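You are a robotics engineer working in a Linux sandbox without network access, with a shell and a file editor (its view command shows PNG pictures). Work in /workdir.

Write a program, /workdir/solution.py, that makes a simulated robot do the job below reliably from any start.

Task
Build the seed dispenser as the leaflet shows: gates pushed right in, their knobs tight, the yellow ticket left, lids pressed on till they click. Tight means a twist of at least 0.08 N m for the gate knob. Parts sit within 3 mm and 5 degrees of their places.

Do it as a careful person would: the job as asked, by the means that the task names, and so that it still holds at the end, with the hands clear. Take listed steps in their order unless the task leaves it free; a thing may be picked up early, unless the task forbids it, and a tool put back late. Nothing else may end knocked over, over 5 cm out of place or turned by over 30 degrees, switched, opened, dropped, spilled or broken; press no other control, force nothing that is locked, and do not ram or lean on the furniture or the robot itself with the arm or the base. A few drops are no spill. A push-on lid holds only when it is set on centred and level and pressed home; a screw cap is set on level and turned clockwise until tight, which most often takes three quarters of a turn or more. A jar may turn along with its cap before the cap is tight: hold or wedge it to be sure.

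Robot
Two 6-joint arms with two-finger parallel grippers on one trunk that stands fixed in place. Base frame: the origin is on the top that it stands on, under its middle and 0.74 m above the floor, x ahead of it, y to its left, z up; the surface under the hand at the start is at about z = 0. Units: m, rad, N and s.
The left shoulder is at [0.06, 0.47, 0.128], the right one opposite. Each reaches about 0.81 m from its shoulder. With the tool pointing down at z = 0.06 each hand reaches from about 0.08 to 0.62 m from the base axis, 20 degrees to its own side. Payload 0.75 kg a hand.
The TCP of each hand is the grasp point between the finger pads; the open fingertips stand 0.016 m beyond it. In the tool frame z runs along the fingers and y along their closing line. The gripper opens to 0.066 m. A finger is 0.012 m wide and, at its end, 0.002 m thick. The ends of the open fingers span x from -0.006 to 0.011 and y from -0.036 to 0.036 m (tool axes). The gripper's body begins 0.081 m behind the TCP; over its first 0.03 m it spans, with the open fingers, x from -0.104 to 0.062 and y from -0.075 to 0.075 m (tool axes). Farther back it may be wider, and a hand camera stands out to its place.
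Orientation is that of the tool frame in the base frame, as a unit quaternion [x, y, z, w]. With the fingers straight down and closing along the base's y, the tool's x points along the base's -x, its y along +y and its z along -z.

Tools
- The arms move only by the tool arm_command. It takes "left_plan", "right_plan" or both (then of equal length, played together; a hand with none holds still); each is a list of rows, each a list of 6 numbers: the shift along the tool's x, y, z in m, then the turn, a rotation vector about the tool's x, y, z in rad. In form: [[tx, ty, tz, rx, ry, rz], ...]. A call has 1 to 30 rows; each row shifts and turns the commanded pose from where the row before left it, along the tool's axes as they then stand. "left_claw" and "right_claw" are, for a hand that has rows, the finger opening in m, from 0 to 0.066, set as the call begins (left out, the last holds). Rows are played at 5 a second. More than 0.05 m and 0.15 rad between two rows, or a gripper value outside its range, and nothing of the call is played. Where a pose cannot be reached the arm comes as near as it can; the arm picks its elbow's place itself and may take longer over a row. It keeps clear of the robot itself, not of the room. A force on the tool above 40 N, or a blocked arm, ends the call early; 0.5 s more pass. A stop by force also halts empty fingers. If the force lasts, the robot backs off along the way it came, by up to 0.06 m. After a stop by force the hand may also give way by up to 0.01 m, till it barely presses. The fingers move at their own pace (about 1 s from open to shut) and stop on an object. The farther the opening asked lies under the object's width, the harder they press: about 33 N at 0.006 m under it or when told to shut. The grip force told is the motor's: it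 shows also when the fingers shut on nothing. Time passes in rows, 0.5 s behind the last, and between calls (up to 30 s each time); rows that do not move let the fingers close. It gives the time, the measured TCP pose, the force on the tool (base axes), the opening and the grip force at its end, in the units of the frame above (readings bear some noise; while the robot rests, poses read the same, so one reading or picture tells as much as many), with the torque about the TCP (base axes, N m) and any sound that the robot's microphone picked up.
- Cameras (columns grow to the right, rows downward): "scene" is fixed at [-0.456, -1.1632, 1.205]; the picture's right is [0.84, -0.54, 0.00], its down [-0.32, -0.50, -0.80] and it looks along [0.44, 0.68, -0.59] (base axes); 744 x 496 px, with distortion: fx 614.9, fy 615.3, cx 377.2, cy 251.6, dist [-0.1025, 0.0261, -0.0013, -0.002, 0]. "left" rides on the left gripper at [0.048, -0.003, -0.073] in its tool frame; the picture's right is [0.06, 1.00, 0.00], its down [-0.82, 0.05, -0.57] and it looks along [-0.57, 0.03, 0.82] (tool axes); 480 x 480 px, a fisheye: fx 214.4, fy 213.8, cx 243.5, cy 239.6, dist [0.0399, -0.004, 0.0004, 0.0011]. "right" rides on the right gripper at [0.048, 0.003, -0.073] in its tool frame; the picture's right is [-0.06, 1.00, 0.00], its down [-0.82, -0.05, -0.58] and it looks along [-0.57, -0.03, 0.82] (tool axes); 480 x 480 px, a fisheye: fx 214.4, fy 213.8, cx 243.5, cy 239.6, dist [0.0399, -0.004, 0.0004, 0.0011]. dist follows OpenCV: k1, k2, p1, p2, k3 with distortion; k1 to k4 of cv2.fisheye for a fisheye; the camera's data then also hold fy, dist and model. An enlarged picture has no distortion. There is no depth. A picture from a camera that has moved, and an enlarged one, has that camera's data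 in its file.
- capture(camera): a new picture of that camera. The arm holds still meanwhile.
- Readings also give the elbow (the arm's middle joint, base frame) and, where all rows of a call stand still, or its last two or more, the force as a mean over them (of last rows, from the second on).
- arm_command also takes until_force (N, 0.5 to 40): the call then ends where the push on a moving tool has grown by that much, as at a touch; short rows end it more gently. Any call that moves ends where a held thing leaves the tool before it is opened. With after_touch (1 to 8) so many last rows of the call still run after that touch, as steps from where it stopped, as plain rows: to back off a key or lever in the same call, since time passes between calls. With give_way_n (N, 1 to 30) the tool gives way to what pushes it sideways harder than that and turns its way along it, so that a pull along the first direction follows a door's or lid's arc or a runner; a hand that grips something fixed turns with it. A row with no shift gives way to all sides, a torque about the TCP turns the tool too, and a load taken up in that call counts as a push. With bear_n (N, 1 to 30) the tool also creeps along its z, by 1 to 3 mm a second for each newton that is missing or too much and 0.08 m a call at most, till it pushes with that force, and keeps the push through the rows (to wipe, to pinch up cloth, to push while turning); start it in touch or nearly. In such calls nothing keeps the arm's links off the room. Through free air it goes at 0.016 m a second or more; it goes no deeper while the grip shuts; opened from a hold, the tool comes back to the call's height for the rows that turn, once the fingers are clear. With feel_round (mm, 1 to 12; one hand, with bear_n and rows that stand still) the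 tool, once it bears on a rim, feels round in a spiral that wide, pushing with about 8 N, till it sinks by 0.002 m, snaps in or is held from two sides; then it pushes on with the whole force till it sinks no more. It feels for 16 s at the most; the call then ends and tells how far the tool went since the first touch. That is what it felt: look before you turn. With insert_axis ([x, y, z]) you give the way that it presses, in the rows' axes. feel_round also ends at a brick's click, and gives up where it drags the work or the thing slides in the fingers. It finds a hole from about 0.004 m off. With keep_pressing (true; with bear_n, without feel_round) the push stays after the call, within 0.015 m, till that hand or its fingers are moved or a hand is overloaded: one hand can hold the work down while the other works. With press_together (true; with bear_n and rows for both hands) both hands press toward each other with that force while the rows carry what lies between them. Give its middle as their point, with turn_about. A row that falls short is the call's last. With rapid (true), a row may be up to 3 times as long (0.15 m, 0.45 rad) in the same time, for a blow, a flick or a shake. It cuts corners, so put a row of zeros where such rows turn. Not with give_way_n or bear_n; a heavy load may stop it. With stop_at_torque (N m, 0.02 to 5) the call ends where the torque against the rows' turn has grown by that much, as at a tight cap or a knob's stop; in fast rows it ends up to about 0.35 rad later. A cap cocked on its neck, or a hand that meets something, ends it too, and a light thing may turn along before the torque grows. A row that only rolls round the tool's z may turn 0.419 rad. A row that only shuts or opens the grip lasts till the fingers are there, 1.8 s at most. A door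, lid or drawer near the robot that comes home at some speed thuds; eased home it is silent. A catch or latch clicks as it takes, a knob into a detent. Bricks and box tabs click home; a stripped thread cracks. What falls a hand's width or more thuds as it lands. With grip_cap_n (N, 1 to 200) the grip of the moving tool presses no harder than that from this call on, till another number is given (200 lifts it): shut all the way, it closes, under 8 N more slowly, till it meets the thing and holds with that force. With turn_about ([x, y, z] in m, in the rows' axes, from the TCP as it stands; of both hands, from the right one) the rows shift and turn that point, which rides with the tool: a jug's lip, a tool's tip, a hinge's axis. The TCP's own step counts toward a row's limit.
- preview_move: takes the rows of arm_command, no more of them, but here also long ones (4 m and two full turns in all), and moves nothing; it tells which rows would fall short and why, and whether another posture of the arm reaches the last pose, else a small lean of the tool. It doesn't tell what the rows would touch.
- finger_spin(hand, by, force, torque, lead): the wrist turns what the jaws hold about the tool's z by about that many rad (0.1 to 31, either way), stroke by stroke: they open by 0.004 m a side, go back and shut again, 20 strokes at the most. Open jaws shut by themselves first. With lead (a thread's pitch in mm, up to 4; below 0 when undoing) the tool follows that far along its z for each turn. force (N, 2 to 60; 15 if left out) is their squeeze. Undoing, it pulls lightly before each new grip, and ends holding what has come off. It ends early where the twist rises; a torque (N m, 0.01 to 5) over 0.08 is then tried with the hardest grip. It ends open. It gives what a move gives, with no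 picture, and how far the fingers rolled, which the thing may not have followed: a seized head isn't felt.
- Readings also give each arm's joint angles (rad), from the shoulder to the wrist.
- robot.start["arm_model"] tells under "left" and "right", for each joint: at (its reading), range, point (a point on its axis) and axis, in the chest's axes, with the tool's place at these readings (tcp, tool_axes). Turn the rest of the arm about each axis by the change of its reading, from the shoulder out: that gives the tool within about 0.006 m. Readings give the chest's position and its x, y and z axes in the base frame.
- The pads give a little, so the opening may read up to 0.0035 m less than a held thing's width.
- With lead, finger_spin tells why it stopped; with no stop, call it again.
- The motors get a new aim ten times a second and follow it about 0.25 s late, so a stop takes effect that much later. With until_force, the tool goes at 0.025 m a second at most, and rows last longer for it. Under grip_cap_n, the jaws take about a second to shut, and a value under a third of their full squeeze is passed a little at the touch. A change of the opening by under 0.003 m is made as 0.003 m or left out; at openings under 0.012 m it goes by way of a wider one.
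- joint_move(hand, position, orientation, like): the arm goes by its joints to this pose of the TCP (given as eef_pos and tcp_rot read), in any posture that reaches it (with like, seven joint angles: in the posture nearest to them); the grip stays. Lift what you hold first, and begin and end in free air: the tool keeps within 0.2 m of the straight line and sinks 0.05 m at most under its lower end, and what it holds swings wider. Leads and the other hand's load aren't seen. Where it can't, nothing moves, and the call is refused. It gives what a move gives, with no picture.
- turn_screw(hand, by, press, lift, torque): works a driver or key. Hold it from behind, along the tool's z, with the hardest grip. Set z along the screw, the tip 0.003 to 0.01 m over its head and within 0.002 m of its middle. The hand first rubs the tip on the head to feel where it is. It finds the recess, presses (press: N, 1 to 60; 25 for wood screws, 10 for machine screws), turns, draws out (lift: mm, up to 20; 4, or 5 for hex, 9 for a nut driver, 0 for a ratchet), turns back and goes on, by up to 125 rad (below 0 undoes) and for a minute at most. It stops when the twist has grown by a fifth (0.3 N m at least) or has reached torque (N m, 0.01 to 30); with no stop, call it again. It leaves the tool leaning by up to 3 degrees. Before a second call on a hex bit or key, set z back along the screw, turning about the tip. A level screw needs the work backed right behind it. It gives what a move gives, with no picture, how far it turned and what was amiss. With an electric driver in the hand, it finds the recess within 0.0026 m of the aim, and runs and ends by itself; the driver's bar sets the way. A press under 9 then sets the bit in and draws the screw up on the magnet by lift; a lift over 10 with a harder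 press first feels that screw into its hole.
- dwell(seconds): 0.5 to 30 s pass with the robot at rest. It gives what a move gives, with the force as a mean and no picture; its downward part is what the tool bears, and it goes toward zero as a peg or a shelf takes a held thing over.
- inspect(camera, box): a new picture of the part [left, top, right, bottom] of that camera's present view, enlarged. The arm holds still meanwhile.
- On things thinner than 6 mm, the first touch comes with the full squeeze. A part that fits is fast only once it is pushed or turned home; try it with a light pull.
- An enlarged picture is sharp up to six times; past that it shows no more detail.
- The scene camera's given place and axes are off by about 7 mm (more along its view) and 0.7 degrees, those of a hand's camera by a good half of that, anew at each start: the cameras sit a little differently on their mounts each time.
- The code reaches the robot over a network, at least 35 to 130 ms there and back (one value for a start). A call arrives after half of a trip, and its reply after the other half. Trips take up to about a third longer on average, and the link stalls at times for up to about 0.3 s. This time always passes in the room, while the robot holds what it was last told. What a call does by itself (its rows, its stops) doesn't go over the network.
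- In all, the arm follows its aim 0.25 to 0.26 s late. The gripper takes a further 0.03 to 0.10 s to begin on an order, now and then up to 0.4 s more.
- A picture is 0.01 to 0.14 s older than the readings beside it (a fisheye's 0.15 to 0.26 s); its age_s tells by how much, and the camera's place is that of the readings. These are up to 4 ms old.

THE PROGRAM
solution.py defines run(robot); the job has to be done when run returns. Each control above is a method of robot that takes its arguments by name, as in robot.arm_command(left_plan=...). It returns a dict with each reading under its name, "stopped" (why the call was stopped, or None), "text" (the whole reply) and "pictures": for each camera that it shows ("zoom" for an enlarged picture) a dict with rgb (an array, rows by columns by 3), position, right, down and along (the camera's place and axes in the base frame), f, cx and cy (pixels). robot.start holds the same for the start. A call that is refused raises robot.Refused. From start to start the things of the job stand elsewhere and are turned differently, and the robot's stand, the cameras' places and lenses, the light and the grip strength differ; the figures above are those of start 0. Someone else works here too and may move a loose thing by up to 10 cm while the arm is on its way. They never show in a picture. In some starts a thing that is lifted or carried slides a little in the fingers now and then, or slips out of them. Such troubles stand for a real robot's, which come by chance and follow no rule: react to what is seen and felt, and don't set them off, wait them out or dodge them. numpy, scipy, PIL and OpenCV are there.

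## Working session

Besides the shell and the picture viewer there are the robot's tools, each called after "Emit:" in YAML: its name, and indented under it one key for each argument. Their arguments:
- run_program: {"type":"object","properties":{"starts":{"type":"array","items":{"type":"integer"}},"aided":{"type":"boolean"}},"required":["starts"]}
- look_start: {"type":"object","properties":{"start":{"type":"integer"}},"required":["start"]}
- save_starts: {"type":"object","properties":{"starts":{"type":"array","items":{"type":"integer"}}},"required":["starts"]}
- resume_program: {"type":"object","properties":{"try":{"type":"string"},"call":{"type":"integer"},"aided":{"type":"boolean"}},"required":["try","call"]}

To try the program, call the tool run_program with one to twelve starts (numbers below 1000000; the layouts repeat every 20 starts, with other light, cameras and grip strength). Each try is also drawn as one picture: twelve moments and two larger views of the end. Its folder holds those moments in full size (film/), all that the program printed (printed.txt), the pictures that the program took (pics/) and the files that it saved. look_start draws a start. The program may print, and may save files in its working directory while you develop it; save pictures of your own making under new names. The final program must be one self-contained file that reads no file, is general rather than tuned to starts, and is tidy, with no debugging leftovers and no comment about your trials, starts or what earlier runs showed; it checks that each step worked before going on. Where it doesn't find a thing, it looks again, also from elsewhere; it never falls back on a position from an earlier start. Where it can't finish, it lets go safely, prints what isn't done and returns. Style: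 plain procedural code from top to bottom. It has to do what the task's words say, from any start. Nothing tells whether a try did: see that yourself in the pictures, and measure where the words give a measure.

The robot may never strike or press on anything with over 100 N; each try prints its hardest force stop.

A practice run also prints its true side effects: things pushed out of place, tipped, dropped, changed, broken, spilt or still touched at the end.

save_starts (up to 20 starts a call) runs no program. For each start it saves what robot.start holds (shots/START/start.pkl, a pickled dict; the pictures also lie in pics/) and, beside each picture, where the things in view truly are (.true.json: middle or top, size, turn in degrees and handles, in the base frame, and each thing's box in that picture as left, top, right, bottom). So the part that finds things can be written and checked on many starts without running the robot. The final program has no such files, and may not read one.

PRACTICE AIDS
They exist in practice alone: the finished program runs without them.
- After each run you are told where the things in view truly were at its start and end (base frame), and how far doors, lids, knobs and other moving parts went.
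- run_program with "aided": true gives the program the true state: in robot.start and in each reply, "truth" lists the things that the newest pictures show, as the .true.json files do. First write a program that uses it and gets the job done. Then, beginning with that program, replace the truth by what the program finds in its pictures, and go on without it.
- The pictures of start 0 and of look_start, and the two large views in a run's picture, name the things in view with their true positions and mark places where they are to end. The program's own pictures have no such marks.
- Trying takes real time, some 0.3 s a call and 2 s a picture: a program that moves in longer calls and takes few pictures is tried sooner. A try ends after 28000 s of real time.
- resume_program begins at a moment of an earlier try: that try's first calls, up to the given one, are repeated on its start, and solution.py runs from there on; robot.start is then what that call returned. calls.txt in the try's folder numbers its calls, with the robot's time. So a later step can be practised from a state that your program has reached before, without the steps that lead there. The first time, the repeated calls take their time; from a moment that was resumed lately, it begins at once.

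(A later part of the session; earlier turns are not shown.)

```bash
cd /workdir; ls; ls src dev runs; wc -l src/*.py; cat src/a_geom.py src/b_parts.py
```

```text
__pycache__
dev
pics
runs
shots
solution.py
src
start0
dev:
base.py
build.sh
cal1.pkl
cal2.pkl
edge.py
exp1.py
exp2.py
exp3.py
exp4.py
exp5.py
geom.py
go.sh
gridv.py
kin.py
main.py
mock.py
models0.py
mont.py
ov.sh
par.json
pfit.py
ph.py
plan_test.py
sub.py
t1.py
t10.py
t2.py
t3.py
t4.py
t5.py
t6.py
t7.py
t8.py
t9.py
tools.py
u1.py
u2.py
u3.py
u4.py
u5.py
u6.py
v1.py
v2.py
w1.py
z_dev.py

runs:
002_start1
003_start1
004_start1
005_start1
006_start1
007_start1
008_start1
009_start1
010_start1
011_start1
012_start1
013_start1
014_start1
015_start1
016_start1
017_start1
018_start1
019_start1
020_start1
021_start1
022_start1
023_start1
024_start1
025_start1
026_start1
027_start1
028_start1
029_start11
029_start2
029_start3
029_start6
030_start0
030_start10
030_start11
030_start12
030_start2
030_start3
030_start4
030_start5
030_start6
030_start7
030_start8
030_start9

src:
a_geom.py
b_parts.py
c_kin.py
d_edge.py
e_belief.py
f_move.py
g_look.py
h_find.py
i_plan.py
j_take.py
k_fit.py
m_main.py
  179 src/a_geom.py
   73 src/b_parts.py
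   82 src/c_kin.py
  208 src/d_edge.py
  159 src/e_belief.py
  258 src/f_move.py
  170 src/g_look.py
  133 src/h_find.py
  155 src/i_plan.py
  153 src/j_take.py
  233 src/k_fit.py
   45 src/m_main.py
 1848 total
from itertools import islice, product
from types import SimpleNamespace

import cv2
import numpy as np
from scipy.spatial import ConvexHull
from scipy.spatial.transform import Rotation

MM = 0.001
DEG = np.pi / 180


# ---------------------------------------------------------------- poses

def turn(vector):
    return cv2.Rodrigues(np.array(vector, float))[0]


def pose(x=0.0, y=0.0, z=0.0, yaw=0.0, pitch=0.0, roll=0.0):
    """A 4x4 pose from a place in m and angles in degrees."""
    T = np.eye(4)
    T[:3, :3] = turn([0, 0, yaw * DEG]) @ turn([0, pitch * DEG, 0]) @ turn([roll * DEG, 0, 0])
    T[:3, 3] = x, y, z
    return T


def inv(T):
    U = np.eye(4)
    U[:3, :3] = T[:3, :3].T
    U[:3, 3] = -T[:3, :3].T @ T[:3, 3]
    return U


def carry(T, points):
    return np.asarray(points) @ T[:3, :3].T + T[:3, 3]


def twist(d):
    """The pose made of the shift d[:3] and the rotation vector d[3:]."""
    T = np.eye(4)
    T[:3, :3] = turn(d[3:])
    T[:3, 3] = d[:3]
    return T


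def untwist(T):
    sine = 0.5 * np.array([T[2, 1] - T[1, 2], T[0, 2] - T[2, 0], T[1, 0] - T[0, 1]])
    angle = np.arctan2(np.linalg.norm(sine), 0.5 * (np.trace(T[:3, :3]) - 1))
    vector = sine / np.sinc(angle / np.pi) if angle < 3 else Rotation.from_matrix(T[:3, :3]).as_rotvec()
    return np.concatenate([T[:3, 3], vector])


def skew(v):
    return np.array([[0, -v[2], v[1]], [v[2], 0, -v[0]], [-v[1], v[0], 0]])


def adjoint(T):
    """Takes a small motion in the frame T to the same motion in T's parent frame."""
    A = np.zeros((6, 6))
    A[:3, :3] = A[3:, 3:] = T[:3, :3]
    A[:3, 3:] = skew(T[:3, 3]) @ T[:3, :3]
    return A


def spread(shift, angle):
    """A pose covariance from standard deviations in mm and degrees."""
    return np.diag(np.r_[np.ones(3) * shift * MM, np.ones(3) * angle * DEG] ** 2)


def yaw_of(T):
    return np.degrees(np.arctan2(T[1, 0], T[0, 0]))


# ---------------------------------------------------------------- solid models

def box(x0, x1, y0, y1, z0, z1):
    return [(x, y, z) for x in (x0, x1) for y in (y0, y1) for z in (z0, z1)]


def slab(x, y, dx, dy, z0, z1):
    return box(x - dx / 2, x + dx / 2, y - dy / 2, y + dy / 2, z0, z1)


def prism(outline, z0, z1):
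    return [(x, y, z) for x, y in outline for z in (z0, z1)]


def frame(x, y, dx, dy, hx, hy, z0, z1, bevel=0.0):
    """Four walls, dx by dy outside, round a hole of hx by hy whose upper edge may be bevelled."""
    def section(outer, inner):
        top = [(inner / 2, z1 - bevel), (inner / 2 + bevel, z1)] if bevel else [(inner / 2, z1)]
        return [(inner / 2, z0), (outer / 2, z0), (outer / 2, z1)] + top
    return [[(x + s * a, y + b, z) for a, z in section(dx, hx) for b in (-dy / 2, dy / 2)] for s in (-1, 1)] + \
           [[(x + b, y + s * a, z) for a, z in section(dy, hy) for b in (-dx / 2, dx / 2)] for s in (-1, 1)]


def faces_of(corners):
    planes = []
    for plane in ConvexHull(corners).equations:
        if not any(np.allclose(plane, other, atol=1e-6) for other in planes):
            planes.append(plane)
    return np.array(planes)


def stack_planes(solids):
    planes = [faces_of(corners) for corners in solids]
    most = max(len(p) for p in planes)
    return np.array([np.vstack([p] + [p[:1]] * (most - len(p))) for p in planes])


def build_model(solids, clear=(), spacing=2.0):
    """Points along the creases of a union of convex solids, given by their corners in mm."""
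    every = [np.array(s, float) * MM for s in list(solids) + list(clear)]
    planes = stack_planes(every)
    points, tangents = [], []
    for corners in every:
        faces = faces_of(corners)
        on = np.abs(corners @ faces[:, :3].T + faces[:, 3]) < 1e-7
        for i in range(len(corners)):
            for j in range(i):
                if (on[i] & on[j]).sum() < 2:
                    continue
                way = corners[j] - corners[i]
                length = np.linalg.norm(way)
                count = int(round(length / (spacing * MM)))
                for t in (np.arange(count) + 0.5) / max(count, 1):
                    points.append(corners[i] + t * way)
                    tangents.append(way / length)
    points, tangents = np.array(points), np.array(tangents)
    u = np.cross(tangents, np.eye(3)[np.abs(tangents).argmin(1)])
    u /= np.linalg.norm(u, axis=1, keepdims=True)
    v = np.cross(tangents, u)
    filled = np.zeros(len(points), int)
    for a in (np.arange(24) + 0.5) * np.pi / 12:
        probe = points + 0.1 * MM * (np.cos(a) * u + np.sin(a) * v)
        filled += ((planes[:, :, :3] @ probe.T + planes[:, :, 3:]).max(1) < 0).any(0)
    keep = np.flatnonzero((filled != 12) & (filled < 24))
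    cells = np.c_[np.round(points[keep] / (0.5 * MM)), np.round(np.abs(tangents[keep]))]
    keep = keep[np.sort(np.unique(cells, axis=0, return_index=True)[1])]
    corners = np.vstack(every)
    return {"points": points[keep], "tangents": tangents[keep], "opaque": planes[:len(solids)], "planes": planes,
            "low": corners.min(0), "high": corners.max(0)}


def hidden(points, eye, planes):
    """Which points a set of convex solids hides from the eye."""
    if not len(planes) or not len(points):
        return np.zeros(len(points), bool)
    a = (planes[:, :, :3] @ points.T + planes[:, :, 3:] + 0.05 * MM).astype(np.float32)
    b = (planes[:, :, :3] @ eye + planes[:, :, 3]).astype(np.float32)[:, :, None]
    closing = a - b
    t = a / np.where(np.abs(closing) < 1e-9, -1e-9, closing)
    enter = np.where(closing > 1e-9, t, 0).max(1).clip(0)
    leave = np.where(closing > 1e-9, 1, t).min(1).clip(None, 1)
    return (enter < leave).any(0)


def merge(placed):
    """One model made of several (model, pose) pairs."""
    most = max(m["opaque"].shape[1] for m, T in placed)
    opaque = [np.concatenate([m["opaque"]] + [m["opaque"][:, :1]] * (most - m["opaque"].shape[1]), 1) @ inv(T)
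              for m, T in placed]
    points = np.vstack([carry(T, m["points"]) for m, T in placed])
    return {"points": points, "opaque": np.vstack(opaque), "low": points.min(0), "high": points.max(0),
            "tangents": np.vstack([m["tangents"] @ T[:3, :3].T for m, T in placed])}


def corners_of(model):
    return np.array(box(*np.c_[model["low"], model["high"]].ravel()))


def middle_of(model):
    return (model["low"] + model["high"]) / 2


def radius_of(model):
    return np.linalg.norm(model["high"] - model["low"]) / 2


# ---------------------------------------------------------------- the parts (mm; x away from the front, y left, z up)

def ring(x, radius, count):
    return [(x + radius * np.cos(a), radius * np.sin(a)) for a in np.arange(count) * 2 * np.pi / count]


SIDES = (1, -1)
SHAPES = {
    "foot": [slab(0, 0, 139, 199, 0, 12)] + frame(0, 0, 107, 148, 102, 142, 12, 17)
    + [wall for s in SIDES for wall in frame(0, s * 84, 98.8, 20.8, 90.8, 12.8, 12, 36, 1)],
    "panel": [slab(0, 0, 90, 12, 1, 111) + slab(0, 0, 88, 10, 0, 112)],
    "pan": [slab(0, 0, 100, 140, 0, 4)] + frame(0, 0, 100, 140, 95.6, 135.6, 0, 18),
    "grid": frame(0, 0, 93, 133, 85.5, 126, 0, 13) + [slab(0, k * 21.2, 93, 4, 0, 13) for k in range(-2, 3)],
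    "bracket": [box(-49, 49, -26.3, 26.3, 15.5, 30), box(41, 45, -59, 59, 30, 48)]
    + [solid for s in SIDES for solid in (box(s * 18.8, s * 49, -94, 94, 15.5, 30), box(-49, 49, s * 63.7, s * 94, 15.5, 30),
                                          box(-49, 49, s * 74.6, s * 94, 0, 30))],
    "spout": frame(0, 0, 36, 36, 28, 28, 0, 36) + frame(0, 0, 56, 56, 28, 28, 36, 39.6)
    + frame(0, 0, 56, 56, 28, 28, 45.2, 49) + frame(0, 0, 49, 49, 41, 41, 49, 64, 1)
    + [box(-38, -28, -28, 28, 36, 39.6), box(22, 28, -28, 28, 39.6, 45.2)]
    + [prism([(-38, s * 28), (-38, s * 23), (-34, s * 20.5), (28, s * 20.5), (28, s * 28)], 39.6, 45.2) for s in SIDES],
    "gate": [prism([(x, s * y) for x, y in ((-49, 12), (-39, 20), (46, 20), (49, 17)) for s in SIDES], 0, 3.8),
             slab(-36, 0, 15.7, 15.7, 3.8, 17), prism(ring(-36, 3, 6), 17, 27)],
    "knob": [[(x, y, z) for radius, z in ((13, 0), (12.1, 19)) for x, y in ring(0, radius, 12)]],
    "hopper": frame(-42.6, 0, 9.8, 50, 3.8, 43.8, 88.5, 104, 0.8) + [slab(-42.6, 0, 9.8, 50, 88.5, 90.5)]
    + [[(-22 + k * x, s * y, z) for x, z in ((1.9, 40), (4.9, 40), (4.9, 107), (3.9, 107), (1.9, 105)) for y in (22, 26)]
       for k in SIDES for s in SIDES],
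    "pane": [slab(0, 0, 3, 51, 0, 62)],
    "ticket": [slab(0, 0, 3, 43, 0, 45)],
    "lid": [slab(0, 0, 68.5, 50.5, 0, 6.5), slab(0, 0, 75.6, 57.6, 6.5, 8.9), slab(0, 0, 30.3, 6.9, 8.9, 23)],
    "block": [slab(0, 0, 112, 80, 0, 23.6)],
    "rack": [slab(0, 0, 151, 65, 0, 15.7)],
}
SEE_THROUGH = {"hopper": frame(0, 0, 76, 58, 70, 52, 40, 115) + frame(0, 0, 40, 40, 34, 34, 0, 15.7)}
MODELS = {kind: build_model(solids, SEE_THROUGH.get(kind, ())) for kind, solids in SHAPES.items()}
# Only the knob's rims show as edges, not its flutes.
MODELS["knob"] = build_model(SHAPES["knob"], spacing=1.0)
RIMS = np.abs(MODELS["knob"]["tangents"][:, 2]) < 0.5
MODELS["knob"].update({key: MODELS["knob"][key][RIMS] for key in ("points", "tangents")})

# What stands in the two holders at the start.
CONTENTS = {
    "block": [("panel 1", pose(0, 0.024, 0.006)), ("panel 2", pose(0, -0.024, 0.006))],
    "rack": [(name, pose(x, 0, 0.006)) for name, x in
             (("ticket 1", -0.06), ("ticket 2", -0.02), ("pane 1", 0.02), ("pane 2", 0.06))],
}

# The hand in the tool frame. A finger's y counts outward from its tip's face.
FINGER_LINES = [((8.95, 0, 16), (-1.14, 0, 16)), ((-1.14, 0, 16), (-19.08, 5.02, -36)),
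                ((9, 1.38, 16), (14.22, 13.14, -10)), ((8.95, 0, 16), (15.97, 3.88, -20)),
                ((2.8, 1.76, -1.69), (6.25, 3.75, -20)), ((2.8, 1.76, -1.69), (-7.07, 4.57, -30))]
FINGER = [[(x, y, 16.3) for x in (-1.5, 9.3) for y in (0, 1.6)] + [(x, y, -45) for x in (-23, 25) for y in (5.5, 27)],
          box(-24, 28, 6, 28, -81, -45)]
FINGERS = {s: build_model([np.multiply(solid, (1, s, 1)) for solid in FINGER], spacing=3.5) for s in SIDES}
PALM = build_model([box(-23, 23, -75, 75, -118, -81), box(20, 62, -10, 10, -106, -82), box(-108, -20, -24, 24, -152, -105),
                    box(-30, 30, -36, 36, -230, -118)], spacing=9)
ARM_LINK = build_model([box(-34, 34, -34, 34, 20, 330)], spacing=20)
LEAFLET_STAND = build_model([[(x, y, z) for x, z in ((0, 0), (148, 257), (296, 0)) for y in (-210, 210)]], spacing=6)
POLE = build_model([slab(20, 0, 60, 60, 0, 1000), slab(20, 0, 130, 130, 0, 50)], spacing=100)


def kind_of(name):
    return name.split()[0]


def finger_creases(opening):
    """The creases of both fingers that the hand's own camera sees."""
    lines = np.array([np.add(line, (0, opening / MM / 2, 0)) * (1, s, 1) for line in FINGER_LINES for s in SIDES]) * MM
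    way = lines[:, 1] - lines[:, 0]
    points = (lines[:, :1] + np.linspace(0.06, 0.97, 20)[:, None] * way[:, None]).reshape(-1, 3)
    return {"points": points, "tangents": np.repeat(way / np.linalg.norm(way, axis=1, keepdims=True), 20, 0),
            "opaque": np.zeros((0, 4, 4)), "low": points.min(0), "high": points.max(0)}
```

```bash
cd /workdir; cat src/c_kin.py src/d_edge.py
```

```text
# ---------------------------------------------------------------- the arms' kinematics

HANDS = ("left", "right")
SHOULDER = {"left": np.array([0.06, 0.47, 0.128]), "right": np.array([0.06, -0.47, 0.128])}
MIRROR = {"left": np.array([-1, 1, 1, -1, 1, -1]), "right": np.ones(6)}
UPPER_ARM, FOREARM, WRIST = np.array([0.05955, 0, 0.3]), 0.3, 0.1997
LINKS = np.array([[0, 0, 0], [0, 0, 0], UPPER_ARM, [0, 0, FOREARM], [0, 0, 0], [0, 0, 0]])
AXES = np.eye(3)[[2, 1, 1, 2, 1, 2]]
LOWEST = np.array([-2.95, -1.75, 0.45, -2.95, -1.75, -2.95])
HIGHEST = np.array([2.95, 1.17, 2.9, 2.95, 2.14, 2.95])


def arm_frames(hand, q):
    """The tool's pose at the joint angles q, and the place and axis of each joint."""
    R, at = np.eye(3), SHOULDER[hand]
    places, axes = [], []
    for link, axis, sign, angle in zip(LINKS, AXES, MIRROR[hand], q):
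        at = at + R @ link
        places.append(at)
        axes.append(R @ axis * sign)
        R = R @ turn(axis * sign * angle)
    T = np.eye(4)
    T[:3, :3], T[:3, 3] = R, at + WRIST * R[:, 2]
    return T, np.array(places), np.array(axes)


def tool_at(hand, q):
    return arm_frames(hand, q)[0]


def jacobian(hand, q):
    """How the tool moves (base axes) with each joint."""
    T, places, axes = arm_frames(hand, q)
    return np.vstack([np.cross(axes, T[:3, 3] - places).T, axes.T])


def joints_for(hand, T):
    """The joint angles that put the tool at T with the wrist bent down, or None if there are none."""
    x, y, z = T[:3, 3] - WRIST * T[:3, 2] - SHOULDER[hand]
    upper, lean = np.linalg.norm(UPPER_ARM), np.arctan2(UPPER_ARM[0], UPPER_ARM[2])
    cosine = (x * x + y * y + z * z - upper ** 2 - FOREARM ** 2) / (2 * upper * FOREARM)
    if abs(cosine) > 1:
        return None
    bend, waist = np.arccos(cosine), np.arctan2(y, x)
    shoulder = np.arctan2(np.hypot(x, y), z) - np.arctan2(FOREARM * np.sin(bend), upper + FOREARM * cosine) - lean
    M = (turn([0, 0, waist]) @ turn([0, shoulder + bend + lean, 0])).T @ T[:3, :3]
    q = MIRROR[hand] * [waist, shoulder, bend + lean, np.arctan2(M[1, 2], M[0, 2]), np.arccos(M[2, 2].clip(-1, 1)),
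                        np.arctan2(M[2, 1], -M[2, 0])]
    return q if (q > LOWEST).all() and (q < HIGHEST).all() and q[4] > 0.25 else None


def read_joints(reply, hand):
    """The joint angles of a reply, refined by its finer reading of the tool's place."""
    q = np.array(reply[hand + "_joint angles"])[[0, 1, 3, 4, 5, 6]]
    J = jacobian(hand, q)[:3]
    miss = reply[hand + "_eef_pos"] - tool_at(hand, q)[:3, 3]
    return q + J.T @ np.linalg.solve(J @ J.T + 0.01 * np.eye(3), miss)


def camera_pose(picture):
    u, _, v = np.linalg.svd(np.c_[picture["right"], picture["down"], picture["along"]])
    C = np.eye(4)
    C[:3, :3], C[:3, 3] = u @ v, picture["position"]
    return C


def pointing(x, y, z, yaw=0.0, tilt=0.0):
    """A tool pose with the fingers down, closing along y and the camera in front, turned by yaw and
    then tilted about the closing line so that the fingers point away from the camera's side."""
    return pose(x, y, z, yaw, 180 - tilt)


def weight_on_joints(hand, q):
    """Roughly the torque that the arm's own weight puts on each joint."""
    T, places, axes = arm_frames(hand, q)
    torque = np.zeros(6)
    for weight, at, joints in ((8, places[1:3].mean(0), 2), (7, places[2:4].mean(0), 3), (9, places[3] + 0.07 * T[:3, 2], 6)):
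        arm = at - places[:joints]
        torque[:joints] += weight * (arm[:, 0] * axes[:joints, 1] - arm[:, 1] * axes[:joints, 0])
    return torque


# ---------------------------------------------------------------- fitting models to pictures

def project(view, points):
    return points[..., :2] / points[..., 2:] * view["f"] + [view["cx"], view["cy"]]


def prepare(picture):
    """Adds the picture's tones, stretched in the shadows, and the grain of their slopes."""
    view = dict(picture)
    view["tone"] = cv2.GaussianBlur(np.log(picture["rgb"].astype(np.float32) + 40), (0, 0), 0.7)
    slope = np.linalg.norm(view["tone"][:, 2:] - view["tone"][:, :-2], axis=2) / 2
    view["grain"] = max(0.003, float(np.median(slope)))
    return view


def sight(view, model, T, blockers=(), margin=3):
    """The model's visible crease points at the pose T (camera frame), with their picture normals and
    how far they move along these for a small motion of the model."""
    X = carry(T, model["points"])
    X[:, 2] = X[:, 2].clip(0.005)
    uv = project(view, X)
    size = view["rgb"].shape[1::-1]
    index = np.flatnonzero((X[:, 2] > 0.01) & (uv > margin).all(1) & (uv < np.subtract(size, margin + 1)).all(1))
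    index = index[~hidden(model["points"][index], inv(T)[:3, 3], model["opaque"])]
    for other, U in blockers:
        back = inv(U)
        index = index[~hidden(carry(back, X[index]), back[:3, 3], other["opaque"])]
    X, uv = X[index], uv[index]
    way = model["tangents"][index] @ T[:3, :3].T
    flat = way[:, :2] - X[:, :2] / X[:, 2:] * way[:, 2:]
    length = np.linalg.norm(flat, axis=1) + 1e-9
    normal = np.c_[-flat[:, 1], flat[:, 0]] / length[:, None]
    pull = np.c_[normal, -(normal * X[:, :2]).sum(1) / X[:, 2]] * (view["f"] / X[:, 2:]) @ T[:3, :3]
    return {"index": index, "uv": uv, "normal": normal, "weight": length.clip(0, 1),
            "J": np.c_[pull, np.cross(model["points"][index], pull)]}


def edges_along(view, uv, normal, reach):
    """For each point, the strength (0 to 1) and exact offset of the picture's edges along its normal."""
    steps = np.arange(-reach - 2, reach + 3, dtype=np.float32)
    side = np.c_[normal[:, 1], -normal[:, 0]]
    slopes = []
    for aside in (-3, -1.5, 0, 1.5, 3):
        at = (uv + aside * side)[:, None, :] + steps[None, :, None] * normal[:, None, :]
        line = cv2.remap(view["tone"], at.astype(np.float32), None, cv2.INTER_LINEAR, borderMode=cv2.BORDER_REPLICATE)
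        slopes.append((line[:, 2:] - line[:, :-2]) / 2)
    slope = np.linalg.norm(sum(slopes), axis=2) / 5
    uneven = np.linalg.norm(slopes[0] + slopes[1] - slopes[3] - slopes[4], axis=2) / 4
    before, here, after = slope[:, :-2], slope[:, 1:-1], slope[:, 2:]
    clean = (here - uneven[:, 1:-1] - 0.5 * view["grain"]).clip(0)
    strength = np.where((here > before) & (here >= after), clean ** 2 / (clean ** 2 + (3 * view["grain"]) ** 2), 0)
    strength *= 0.6 + 0.4 * here / (here + 0.1)
    offset = steps[2:-2] + (0.5 * (after - before) / np.maximum(2 * here - before - after, 1e-6)).clip(-0.5, 0.5)
    return strength, offset


def gather(views, model, T, blockers):
    """sight() for several views, whose entry 'eye' is the camera's pose in the frame of T."""
    return [sight(v, model, inv(v["eye"]) @ T, [(m, inv(v["eye"]) @ U) for m, U in blockers]) for v in views]


def measure(views, seen, reach):
    found = [edges_along(v, s["uv"], s["normal"], reach) for v, s in zip(views, seen) if len(s["uv"])]
    weight = np.concatenate([s["weight"] for s in seen])
    return np.vstack([f[0] for f in found]) * weight[:, None], np.vstack([f[1] for f in found]), weight


def attraction(strength, offset, width):
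    """For each place along a point's normal: how well the best edge nearby suits, and where it is."""
    span = int(2.5 * width) + 1
    size = strength.shape[1]
    padded = np.pad(strength, ((0, 0), (span, span)))
    where = np.pad(offset, ((0, 0), (span, span)))
    best, power, target = np.zeros_like(strength), np.zeros_like(strength), np.zeros_like(offset)
    for k in range(2 * span + 1):
        value = padded[:, k:k + size] * np.float32(np.exp(-0.5 * ((k - span) / width) ** 2))
        better = value > best
        best = np.where(better, value, best)
        power = np.where(better, padded[:, k:k + size], power)
        target = np.where(better, where[:, k:k + size], target)
    return power, target


def settle(A, strength, offset, z, widths, keep, centre=0):
    """Moves many guesses z (whitened pose changes) to their nearest fits; the best come first."""
    rows = np.arange(len(A))
    reach = strength.shape[1] // 2
    outer = (A[:, :, None] * A[:, None, :]).reshape(len(A), -1)
    share = min(1.0, 60 / len(A))
    for width, count in zip(widths, keep):
        power, target = attraction(strength, offset, width)
        for step in range(5):
            s = z @ A.T
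            cell = np.rint(s + reach).astype(int).clip(0, 2 * reach)
            aim = target[rows, cell]
            w = power[rows, cell] * np.exp(-0.5 * ((aim - s) / width) ** 2) * share
            score = w.sum(1) - 0.25 * ((z + centre) ** 2).sum(1)
            if step in (0, 4):
                order = np.argsort(-score)[:count]
                z, w, aim, score = z[order], w[order], aim[order], score[order]
            if step < 4:
                w = w / width ** 2
                H = (w @ outer).reshape(len(z), A.shape[1], -1) + np.eye(A.shape[1])
                z = np.linalg.solve(H, ((w * aim) @ A - centre)[:, :, None])[:, :, 0]
    return z, score, H[0]


def polish(views, model, T, prior, root, blockers):
    """The nearest fit to T, its covariance, and how much of the model it finds in the pictures."""
    for widths in ((2.0, 1.2), (1.0, 0.7)):
        seen = gather(views, model, T, blockers)
        J = np.vstack([s["J"] for s in seen])
        if len(J) < 12:
            return {"pose": T, "cov": root @ root.T, "match": 0.0, "score": 0.0, "count": len(J)}
        strength, offset, weight = measure(views, seen, 6)
        centre = np.linalg.solve(root, untwist(inv(prior) @ T))
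        z, score, H = settle(J @ root, strength, offset, np.zeros((1, 6)), widths, (1, 1), centre)
        T = T @ twist(root @ z[0])
    near = (strength * np.exp(-0.5 * (offset - (J @ root @ z[0])[:, None]) ** 2)).max(1)
    match = near.sum() / weight.sum()
    return {"pose": T, "cov": root @ np.linalg.inv(H) @ root.T, "match": match, "count": len(J),
            "score": 60 * match - 0.25 * ((centre + z[0]) ** 2).sum()}


def fit(views, model, prior, cov, blockers=()):
    """The model's pose that suits the pictures best, near a prior pose with the covariance cov (model axes)."""
    root = np.linalg.cholesky(cov + 1e-12 * np.eye(6))
    seen = gather(views, model, prior, blockers)
    total = sum(len(s["uv"]) for s in seen)
    if total < 12:
        return {"pose": prior, "cov": cov, "match": 0.0, "score": 0.0, "count": total}
    dice = np.random.default_rng(0)
    for s in seen:
        chosen = dice.random(len(s["uv"])) < 400 / total
        s.update({key: value[chosen] for key, value in s.items()})
    A = np.vstack([s["J"] for s in seen]) @ root
    blur = np.percentile(np.linalg.norm(A, axis=1), 80)
    strength, offset, _ = measure(views, seen, int(np.clip(3 * blur, 6, 90)))
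    width = float(np.clip(blur / 5, 1.5, 5))
    z = dice.normal(size=(5000 if blur > 4 else 300, 6)) * 1.2
    z[0] = 0
    z = settle(A.astype(np.float32), strength, offset, z.astype(np.float32), (width, 0.6 * width + 0.4, 1.2), (300, 100, 60))[0]
    starts = []
    for guess in z:
        if len(starts) < 3 and all(np.sqrt(np.mean((A @ (guess - other)) ** 2)) > 1.5 for other in starts):
            starts.append(guess)
    fits = [polish(views, model, prior @ twist(root @ guess), prior, root, blockers) for guess in starts]
    return max(fits, key=lambda f: f["score"])


def edge_maps(view, cell):
    """For eight directions, how near each place of the picture lies to an edge that runs that way.
    The maps are coarser than the picture by the factor cell."""
    shrink = max(1.0, cell / 2.5)
    tone = view["tone"]
    if shrink > 1:
        tone = cv2.resize(tone, None, fx=1 / shrink, fy=1 / shrink, interpolation=cv2.INTER_AREA)
    gx, gy = cv2.Sobel(tone, cv2.CV_32F, 1, 0, scale=0.125), cv2.Sobel(tone, cv2.CV_32F, 0, 1, scale=0.125)
    xx, yy, xy = [cv2.GaussianBlur(p.sum(2), (0, 0), 0.8) for p in (gx * gx, gy * gy, gx * gy)]
    power = np.hypot(xx - yy, 2 * xy)
    angle = 0.5 * np.arctan2(2 * xy, xx - yy)
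    strength = power / (power + max(0.025, 4 * view["grain"]) ** 2)
    radius = cell / shrink
    disc = cv2.getStructuringElement(cv2.MORPH_ELLIPSE, (2 * int(0.5 * radius + 0.5) + 1,) * 2)
    maps = []
    for k in range(8):
        near = cv2.dilate(strength * np.cos(angle - k * np.pi / 8) ** 16, disc)
        near = cv2.GaussianBlur(near, (0, 0), 0.6 * radius) - 0.6 * cv2.GaussianBlur(near, (0, 0), 4 * radius)
        maps.append(np.pad(near[1:-1, 1:-1], 1))
    return np.array(maps), shrink


def sweep(view, model, around, reach, turn, step):
    """Yields likely poses of a model, the best first, that is shifted by up to reach (along x and y) and
    turned by up to turn degrees from the pose around, staying on its level."""
    back = inv(view["eye"])
    depth = max(0.05, carry(back, around[:3, 3])[2])
    maps, shrink = edge_maps(view, step * view["f"] / depth)
    rows, columns = maps.shape[1:]
    grid = np.stack(np.meshgrid(*[np.arange(-r, r + step / 2, step) for r in np.ones(2) * reach]), -1)
    shifts = (grid.reshape(-1, 2) @ back[:3, :2].T).astype(np.float32)
    radius = np.percentile(np.linalg.norm(model["points"][:, :2], axis=1), 80)
    count = int(np.ceil(turn * DEG * radius / (1.3 * step)))
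    found = []
    wide = dict(view, f=1.0, cx=50.0, cy=50.0, rgb=np.empty((100, 100, 0)))
    for yaw in np.linspace(-turn, turn, 2 * count + 1):
        T = pose(*around[:3, 3]) @ pose(yaw=yaw) @ pose(*-around[:3, 3]) @ around
        seen = sight(wide, model, back @ T)
        usable = np.flatnonzero(seen["weight"] > 0.4)
        if len(usable) < 8:
            continue
        chosen = usable[np.linspace(0, len(usable) - 1, min(len(usable), 130)).astype(int)]
        layer = np.rint(np.arctan2(seen["normal"][chosen, 1], seen["normal"][chosen, 0]) * 8 / np.pi).astype(int) % 8
        X = carry(back @ T, model["points"][seen["index"][chosen]]).astype(np.float32)
        scale = np.float32(view["f"] / shrink) / (X[:, 2:] + shifts[:, 2]).clip(0.01)
        u = ((X[:, :1] + shifts[:, 0]) * scale + np.float32((view["cx"] + 0.5) / shrink)).clip(0, columns - 1)
        v = ((X[:, 1:2] + shifts[:, 1]) * scale + np.float32((view["cy"] + 0.5) / shrink)).clip(0, rows - 1)
        cells = (layer[:, None].astype(np.int32) * rows + v.astype(np.int32)) * columns + u.astype(np.int32)
        score = maps.ravel()[cells].mean(0).reshape(grid.shape[:2])
        for i, j in np.argwhere((score == cv2.dilate(score, np.ones((5, 5)))) & (score > 0.4 * score.max())):
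            found.append((score[i, j], pose(*grid[i, j]) @ T))
    best = []
    for score, T in sorted(found, key=lambda f: -f[0])[:600]:
        if all(np.linalg.norm(untwist(inv(T) @ other) * [1, 1, 1, radius, radius, radius]) > 3 * step for other in best):
            best.append(T)
            yield T
```

```bash
cd /workdir; cat src/e_belief.py src/f_move.py
```

```text
# ---------------------------------------------------------------- what is known about where things are
#
# One Kalman filter holds the arms' errors, the cameras' places and every part's pose in the frame of what
# carries it (the table, a hand or another part). Each entry has six uncertain numbers.

state = SimpleNamespace()
DRIFT = spread(0.8, 0.25)


class Trouble(Exception):
    """A step did not go as it should. After the message come the names of things that have gone astray."""


def believe(name, parent, value, cov):
    """Starts a new estimate, independent of all others."""
    if name not in state.slot:
        state.slot[name] = slice(len(state.cov), len(state.cov) + 6)
        state.cov = np.pad(state.cov, (0, 6))
    slot = state.slot[name]
    state.cov[slot, :] = state.cov[:, slot] = 0
    state.cov[slot, slot] = cov
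    state.value[name], state.parent[name] = value, parent


def loosen(name, cov):
    state.cov[state.slot[name], state.slot[name]] += cov


def start_beliefs(robot):
    state.robot, state.reply = robot, robot.start
    state.slot, state.value, state.parent, state.cov = {}, {}, {}, np.zeros((0, 0))
    state.q, state.aim, state.looked_from, state.way, state.droop, state.grip = {}, {}, {}, {}, {}, {}
    state.unsure, state.astray, state.clicked = set(), set(), False
    state.things, state.mounted, state.furniture = [], {("foot", 0): "foot"}, [(POLE, np.eye(4))]
    state.lens = {hand: {key: robot.start["pictures"][hand][key] for key in ("f", "fy", "cx", "cy", "dist")} for hand in HANDS}
    for hand in HANDS:
        state.q[hand] = state.aim[hand] = state.looked_from[hand] = read_joints(robot.start, hand)
        mount = inv(tool_at(hand, state.q[hand])) @ camera_pose(robot.start["pictures"][hand])
        believe(hand + " offsets", None, np.zeros(6), np.eye(6) * (1.5 * DEG) ** 2)
        believe(hand + " sag", None, np.zeros(6), np.diag(np.array([0.01, 0.25, 0.35, 1, 1, 0.01]) * DEG) ** 2)
        believe(hand + " base", None, pose(*SHOULDER[hand]), spread(2, 0.3))
        believe(hand + " drift", None, np.eye(4), DRIFT)
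        believe(hand + " camera", hand, mount, spread(3.5, 0.6))
        believe(hand + " fingers", hand, np.eye(4), spread((2, 0.3, 1), (0.3, 1, 0.3)))


def true_tool(hand, q):
    """Where the tool truly is when the joints read q."""
    T = tool_at(hand, q + state.value[hand + " offsets"] + state.value[hand + " sag"] * weight_on_joints(hand, q))
    T[:3, 3] -= SHOULDER[hand]
    return state.value[hand + " base"] @ T @ state.value[hand + " drift"]


def where(name):
    """A thing's believed pose in the base frame."""
    if name is None:
        return np.eye(4)
    if name in HANDS:
        return state.tool[name]
    return where(state.parent[name]) @ state.value[name]


def refresh():
    state.tool = {hand: true_tool(hand, state.q[hand]) for hand in HANDS}


def dependence(name):
    """How a thing's pose (as a motion in the base frame) depends on the filter's numbers."""
    if name is None:
        return np.zeros((6, len(state.cov)))
    if name not in HANDS:
        J = dependence(state.parent[name])
        J[:, state.slot[name]] = adjoint(where(name))
        return J
    J = dependence(None)
    _, places, axes = arm_frames(name, state.q[name])
    J[:, state.slot[name + " offsets"]] = np.vstack([np.cross(places, axes).T, axes.T])
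    J[:, state.slot[name + " sag"]] = J[:, state.slot[name + " offsets"]] * weight_on_joints(name, state.q[name])
    J[:, state.slot[name + " base"]] = adjoint(state.value[name + " base"])
    J[:, state.slot[name + " drift"]] = adjoint(where(name))
    return J


def relative(name, other):
    """How a thing's pose against another's depends on the filter's numbers, and its covariance (own axes)."""
    H = adjoint(inv(where(name))) @ (dependence(name) - dependence(other))
    return H, H @ state.cov @ H.T


def let_drift():
    """What is left of an arm's error after calibration changes as the arm moves."""
    for hand in HANDS:
        moved = np.linalg.norm((state.q[hand] - state.looked_from[hand]) * [1, 1, 1, 0.6, 0.6, 0.4])
        if moved < 1e-3:
            continue
        kept = 0.99 * np.exp(-0.5 * (moved / 0.35) ** 2)
        name = hand + " drift"
        state.value[name] = twist(kept * untwist(state.value[name]))
        state.cov[state.slot[name], :] *= kept
        state.cov[:, state.slot[name]] *= kept
        loosen(name, (1 - kept ** 2) * DRIFT)
        state.looked_from[hand] = state.q[hand]
    refresh()


def absorb(H, information, pull):
    """Takes in a measurement of H times the filter's numbers, given as its information matrix and vector."""
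    PH = state.cov @ H.T
    gain = PH @ np.linalg.inv(np.eye(6) + information @ H @ PH)
    change = gain @ pull
    state.cov -= gain @ information @ PH.T
    state.cov = (state.cov + state.cov.T) / 2
    for name, slot in state.slot.items():
        value = state.value[name]
        state.value[name] = value + change[slot] if value.ndim == 1 else value @ twist(change[slot])
    refresh()


def carried_by(name, carrier):
    while name is not None and name != carrier:
        name = state.parent.get(name)
    return name == carrier


def held_in(hand):
    return [name for name in state.things if state.parent[name] == hand]


def opening_of(hand):
    return state.reply[hand + "_opening"]


def hand_bodies(T, opening):
    return [(FINGERS[s], T @ pose(0, s * opening / 2)) for s in SIDES] + [(PALM, T)]


def link_bodies(hand, q):
    _, places, axes = arm_frames(hand, q)
    bodies = []
    for start, end in ((places[1], places[2]), (places[2], places[3])):
        along = (end - start) / np.linalg.norm(end - start)
        T = pose(*start)
        T[:3, :3] = np.c_[np.cross(axes[1], along), axes[1], along]
        bodies.append((ARM_LINK, T))
    return bodies


def arm_bodies(hand):
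    return hand_bodies(where(hand), opening_of(hand)) + link_bodies(hand, state.q[hand])


def thing_bodies(but=()):
    return [(MODELS[kind_of(name)], where(name)) for name in state.things if name not in but]


def other_hand(hand):
    return HANDS[1 - HANDS.index(hand)]


# ---------------------------------------------------------------- moving

# How far a joint's command goes before the joint turns back; the shoulder's grows with its load (per N m).
FRICTION = np.array([0.08, 0, 0.15, 0.15, 0.15, 0.15]) * DEG
SHOULDER_FRICTION = 0.13 * DEG
PARKED = {"left": pointing(0.27, 0.42, 0.26), "right": pointing(0.25, -0.36, 0.26)}


def note(reply):
    state.reply = reply
    state.clicked = state.clicked or any(sound in reply["text"] for sound in ("click", "snap"))
    for hand in HANDS:
        state.q[hand] = read_joints(reply, hand)
    refresh()
    return reply


def joints_to(hand, T):
    """The joint readings at which the tool is truly at T, or None if it is out of reach."""
    wanted = T
    for attempt in range(3):
        q = joints_for(hand, wanted)
        if q is None:
            return None
        wanted = wanted @ inv(true_tool(hand, q)) @ T
    return joints_for(hand, wanted)


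def reach_for(hand, T):
    q = joints_to(hand, T)
    if q is None:
        raise Trouble("the %s arm can't reach where it has to" % hand)
    return q


def span(hand, a, b):
    """How far the tool's far ends move between two sets of joint angles."""
    d = untwist(inv(tool_at(hand, a)) @ tool_at(hand, b))
    return max(np.linalg.norm(d[:3]), 0.25 * np.linalg.norm(d[3:]), 0.25 * np.abs(b - a).max())


def subdivide(hand, path, step):
    points = [path[0]]
    for end in path[1:]:
        start = points[-1]
        middle = (start + end) / 2
        count = int(np.ceil((span(hand, start, middle) + span(hand, middle, end)) / step - 1e-6))
        points += [start + (end - start) * (k + 1) / count for k in range(count)]
    return points


def lose_aim(hand):
    """After a stop, or a move that the robot made by itself, its command is known only roughly."""
    state.aim[hand] = state.q[hand]
    state.unsure.add(hand)


def regain_aim(hand):
    if hand in state.unsure:
        state.unsure.remove(hand)
        T, state.aim[hand] = tool_at(hand, state.q[hand]), state.q[hand]
        note(state.robot.joint_move(hand=hand, position=T[:3, 3].tolist(),
                                    orientation=Rotation.from_matrix(T[:3, :3]).as_quat().tolist()))


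def send(hand, path, step=0.025, rest=0, claw=None):
    """Commands the arm along joint angles, at most step a row, and then rests for some rows."""
    poses = [tool_at(hand, q) for q in subdivide(hand, [state.aim[hand]] + list(path), step)]
    rows = [untwist(inv(a) @ b).tolist() for a, b in zip(poses, poses[1:])] + [[0.0] * 6] * max(rest, 2 - len(poses))
    for first in range(0, len(rows), 30):
        order = {hand + "_plan": rows[first:first + 30]}
        if claw is not None:
            order[hand + "_claw"] = float(np.clip(claw, 0, 0.066))
        if note(state.robot.arm_command(**order))["stopped"]:
            lose_aim(hand)
            raise Trouble("the %s arm was stopped: %s" % (hand, state.reply["stopped"]))
    state.aim[hand] = path[-1]


def set_claw(hand, opening):
    send(hand, [state.aim[hand]], rest=2, claw=opening)
    for attempt in range(4):
        before = opening_of(hand)
        send(hand, [state.aim[hand]])
        if abs(opening_of(hand) - before) < 0.0004:
            break


def slack(hand, change):
    """What a change of the joints needs on top to get over their friction."""
    way = np.sign(change) * (np.abs(change) > np.array([0.02, 0.1, 0.02, 0.02, 0.02, 0.02]) * DEG)
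    extra = np.where(way != state.way[hand], way * FRICTION, 0)
    state.way[hand] = np.where(way != 0, way, state.way[hand])
    lead = (state.aim[hand] - state.q[hand])[1]
    if way[1] > 0:
        extra[1] = max(0, 0.05 * DEG - lead)
    if way[1] < 0:
        extra[1] = min(0, -SHOULDER_FRICTION * weight_on_joints(hand, state.q[hand])[1] - lead)
    return extra


def nudge(hand, T, point=(0, 0, 0)):
    """Moves the command by as much as a point of the tool is off its place at the true pose T."""
    here = where(hand)
    skewed = untwist(inv(here) @ T)[3:]
    U = here @ twist(np.r_[0, 0, 0, 0.7 * skewed * max(0, 1 - 0.25 * DEG / (np.linalg.norm(skewed) + 1e-9))])
    U[:3, 3] += carry(T, point) - carry(U, point)
    change = reach_for(hand, U) - reach_for(hand, here)
    send(hand, [state.aim[hand] + change + slack(hand, change)], 0.01)


def steer(hand, T, point=(0, 0, 0), within=1.0, tries=5):
    """Brings a point of the tool to within so many mm of its place at the pose T."""
    for attempt in range(tries):
        if np.abs(carry(T, point) - carry(where(hand), point)).max() < within * MM:
            break
        nudge(hand, T, point)


def glide(hand, T, step=0.012, rest=0):
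    """A straight move to the true pose T."""
    start = where(hand)
    change = untwist(inv(start) @ T)
    count = max(1, int(np.ceil(max(np.linalg.norm(change[:3]), 0.25 * np.linalg.norm(change[3:])) / step)))
    path = [reach_for(hand, start @ twist(change * k / count)) for k in range(count + 1)]
    offset = state.aim[hand] - path[0] + slack(hand, path[-1] - path[0])
    send(hand, [q + offset for q in path[1:]], 0.03, rest)


def raised(T, height):
    return pose(0, 0, height) @ T


def backed(T, distance):
    return T @ pose(0, 0, -distance)


# ---------------------------------------------------------------- keeping clear

def obstacles_for(hand, but=(), other_arm=True, extra=()):
    """All that a hand must not meet, with the bounds that make a quick first test."""
    bodies = thing_bodies(list(but) + held_in(hand)) + state.furniture + state.unknown + list(extra)
    if other_arm:
        bodies += arm_bodies(other_hand(hand))
    return {"bodies": [(model, inv(T)) for model, T in bodies],
            "low": np.array([carry(T, corners_of(model)).min(0) for model, T in bodies]),
            "high": np.array([carry(T, corners_of(model)).max(0) for model, T in bodies])}


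def some_points(model):
    return model["points"][::max(1, len(model["points"]) // 200)]


def gap_to(model, points, enough):
    points = points[((points > model["low"] - enough) & (points < model["high"] + enough)).all(1)]
    return (model["planes"][:, :, :3] @ points.T + model["planes"][:, :, 3:]).max(1).min() if len(points) else enough


def clearance(bodies, obstacles, enough=0.02, floor=True):
    """The least gap between some bodies and the obstacles or the table, told up to enough."""
    least = enough
    for model, T in bodies:
        points = carry(T, some_points(model))
        least = min(least, points[:, 2].min() if floor else least)
        near = (obstacles["low"] < points.max(0) + enough).all(1) & (obstacles["high"] > points.min(0) - enough).all(1)
        for k in np.flatnonzero(near):
            other, back = obstacles["bodies"][k]
            least = min(least, gap_to(other, carry(back, points), enough),
                        gap_to(model, carry(inv(back @ T), some_points(other)), enough))
    return least


def arm_clearance(hand, q, obstacles, opening=None, enough=0.02):
    T = true_tool(hand, q)
    bodies = hand_bodies(T, opening_of(hand) if opening is None else opening) + link_bodies(hand, q)
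    return clearance(bodies + [(MODELS[kind_of(name)], T @ state.value[name]) for name in held_in(hand)], obstacles, enough)


def lifted(q, angle):
    """The same posture with the upper arm drawn back, which raises the hand and brings it in."""
    return (q + np.array([0, -1, 0.25, 0, 0.5, 0]) * angle).clip(LOWEST, HIGHEST)


def wander(start, goal, free):
    """A way between two postures, found by growing a random tree from each, or None."""
    dice, trees = np.random.default_rng(0), ([[start]], [[goal]])
    for count in range(500):
        grown, other = trees[count % 2], trees[1 - count % 2]
        target = lifted(dice.normal((start + goal) / 2, 0.5), 0.3).clip(LOWEST + [0, 0, 0.2, 0, 2.2, 0], HIGHEST)
        way = min(grown, key=lambda w: np.linalg.norm(w[-1] - target))
        q = way[-1] + (target - way[-1]) * min(1, dice.uniform(0.1, 0.5) / np.linalg.norm(target - way[-1]))
        if free(way[-1], q):
            grown.append(way + [q])
            back = min(other, key=lambda w: np.linalg.norm(w[-1] - q))
            if free(q, back[-1]):
                whole = grown[-1] + back[::-1]
                return (whole[::-1] if count % 2 else whole)[1:]
    return None


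def find_path(hand, goal):
    """Joint angles by which the arm gets to the goal in free air, or None."""
    start, obstacles = state.q[hand], obstacles_for(hand)
    ends = [(true_tool(hand, q)[:3, 3], arm_clearance(hand, q, obstacles)) for q in (start, goal)]

    def free(a, b):
        for q in subdivide(hand, [a, b], 0.015)[1:]:
            at = true_tool(hand, q)[:3, 3]
            needed = min([0.018] + [0.6 * gap + 0.1 * np.linalg.norm(at - end) - 0.001 for end, gap in ends])
            if arm_clearance(hand, q, obstacles) < needed:
                return False
        return True

    def ways_out(q):
        ways = []
        for back, up in ((0, 0), (0.06, 0), (0.13, 0), (0, 0.07), (0, 0.14)):
            first = joints_for(hand, raised(backed(tool_at(hand, q), back), up)) if back or up else q
            if first is not None and free(q, first):
                for angle in (0, 0.1, 0.2, 0.35, 0.5, 0.7, 0.9):
                    if not free(first, lifted(first, angle)):
                        break
                    ways.append((3 * (back + up) + angle, [first, lifted(first, angle)]))
        return ways

    if free(start, goal):
        return [goal]
    pairs = [(a + b, out, home) for (a, out), (b, home) in product(ways_out(start), ways_out(goal))]
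    for _, out, home in sorted(pairs, key=lambda pair: pair[0])[:150]:
        if free(out[-1], home[-1]):
            return out + home[::-1] + [goal]
    return wander(start, goal, free)


def travel(hand, T, claw=None, rest=2):
    """Takes the tool through free air to the true pose T."""
    regain_aim(hand)
    goal = reach_for(hand, T)
    path = find_path(hand, goal)
    if path is None and not state.parked[other_hand(hand)]:
        park(other_hand(hand))
        path = find_path(hand, goal)
    if path is None:
        raise Trouble("the %s arm has no free way" % hand)
    state.parked[hand] = False
    path = subdivide(hand, [state.aim[hand]] + path, 0.028)[1:]
    last = path[-2] if len(path) > 1 else state.aim[hand]
    send(hand, path[:-1] + [last + (goal - last) * share for share in (0.6, 0.9, 1)], 0.034, rest, claw)
    state.way[hand] = np.sign(goal - last)
    state.droop[hand] = (goal - state.q[hand]) * [0, 0, 0, 1, 1, 1]


def park(hand):
    if not state.parked[hand]:
        state.parked[hand] = True
        travel(hand, PARKED[hand], rest=0)
        state.parked[hand] = True
```

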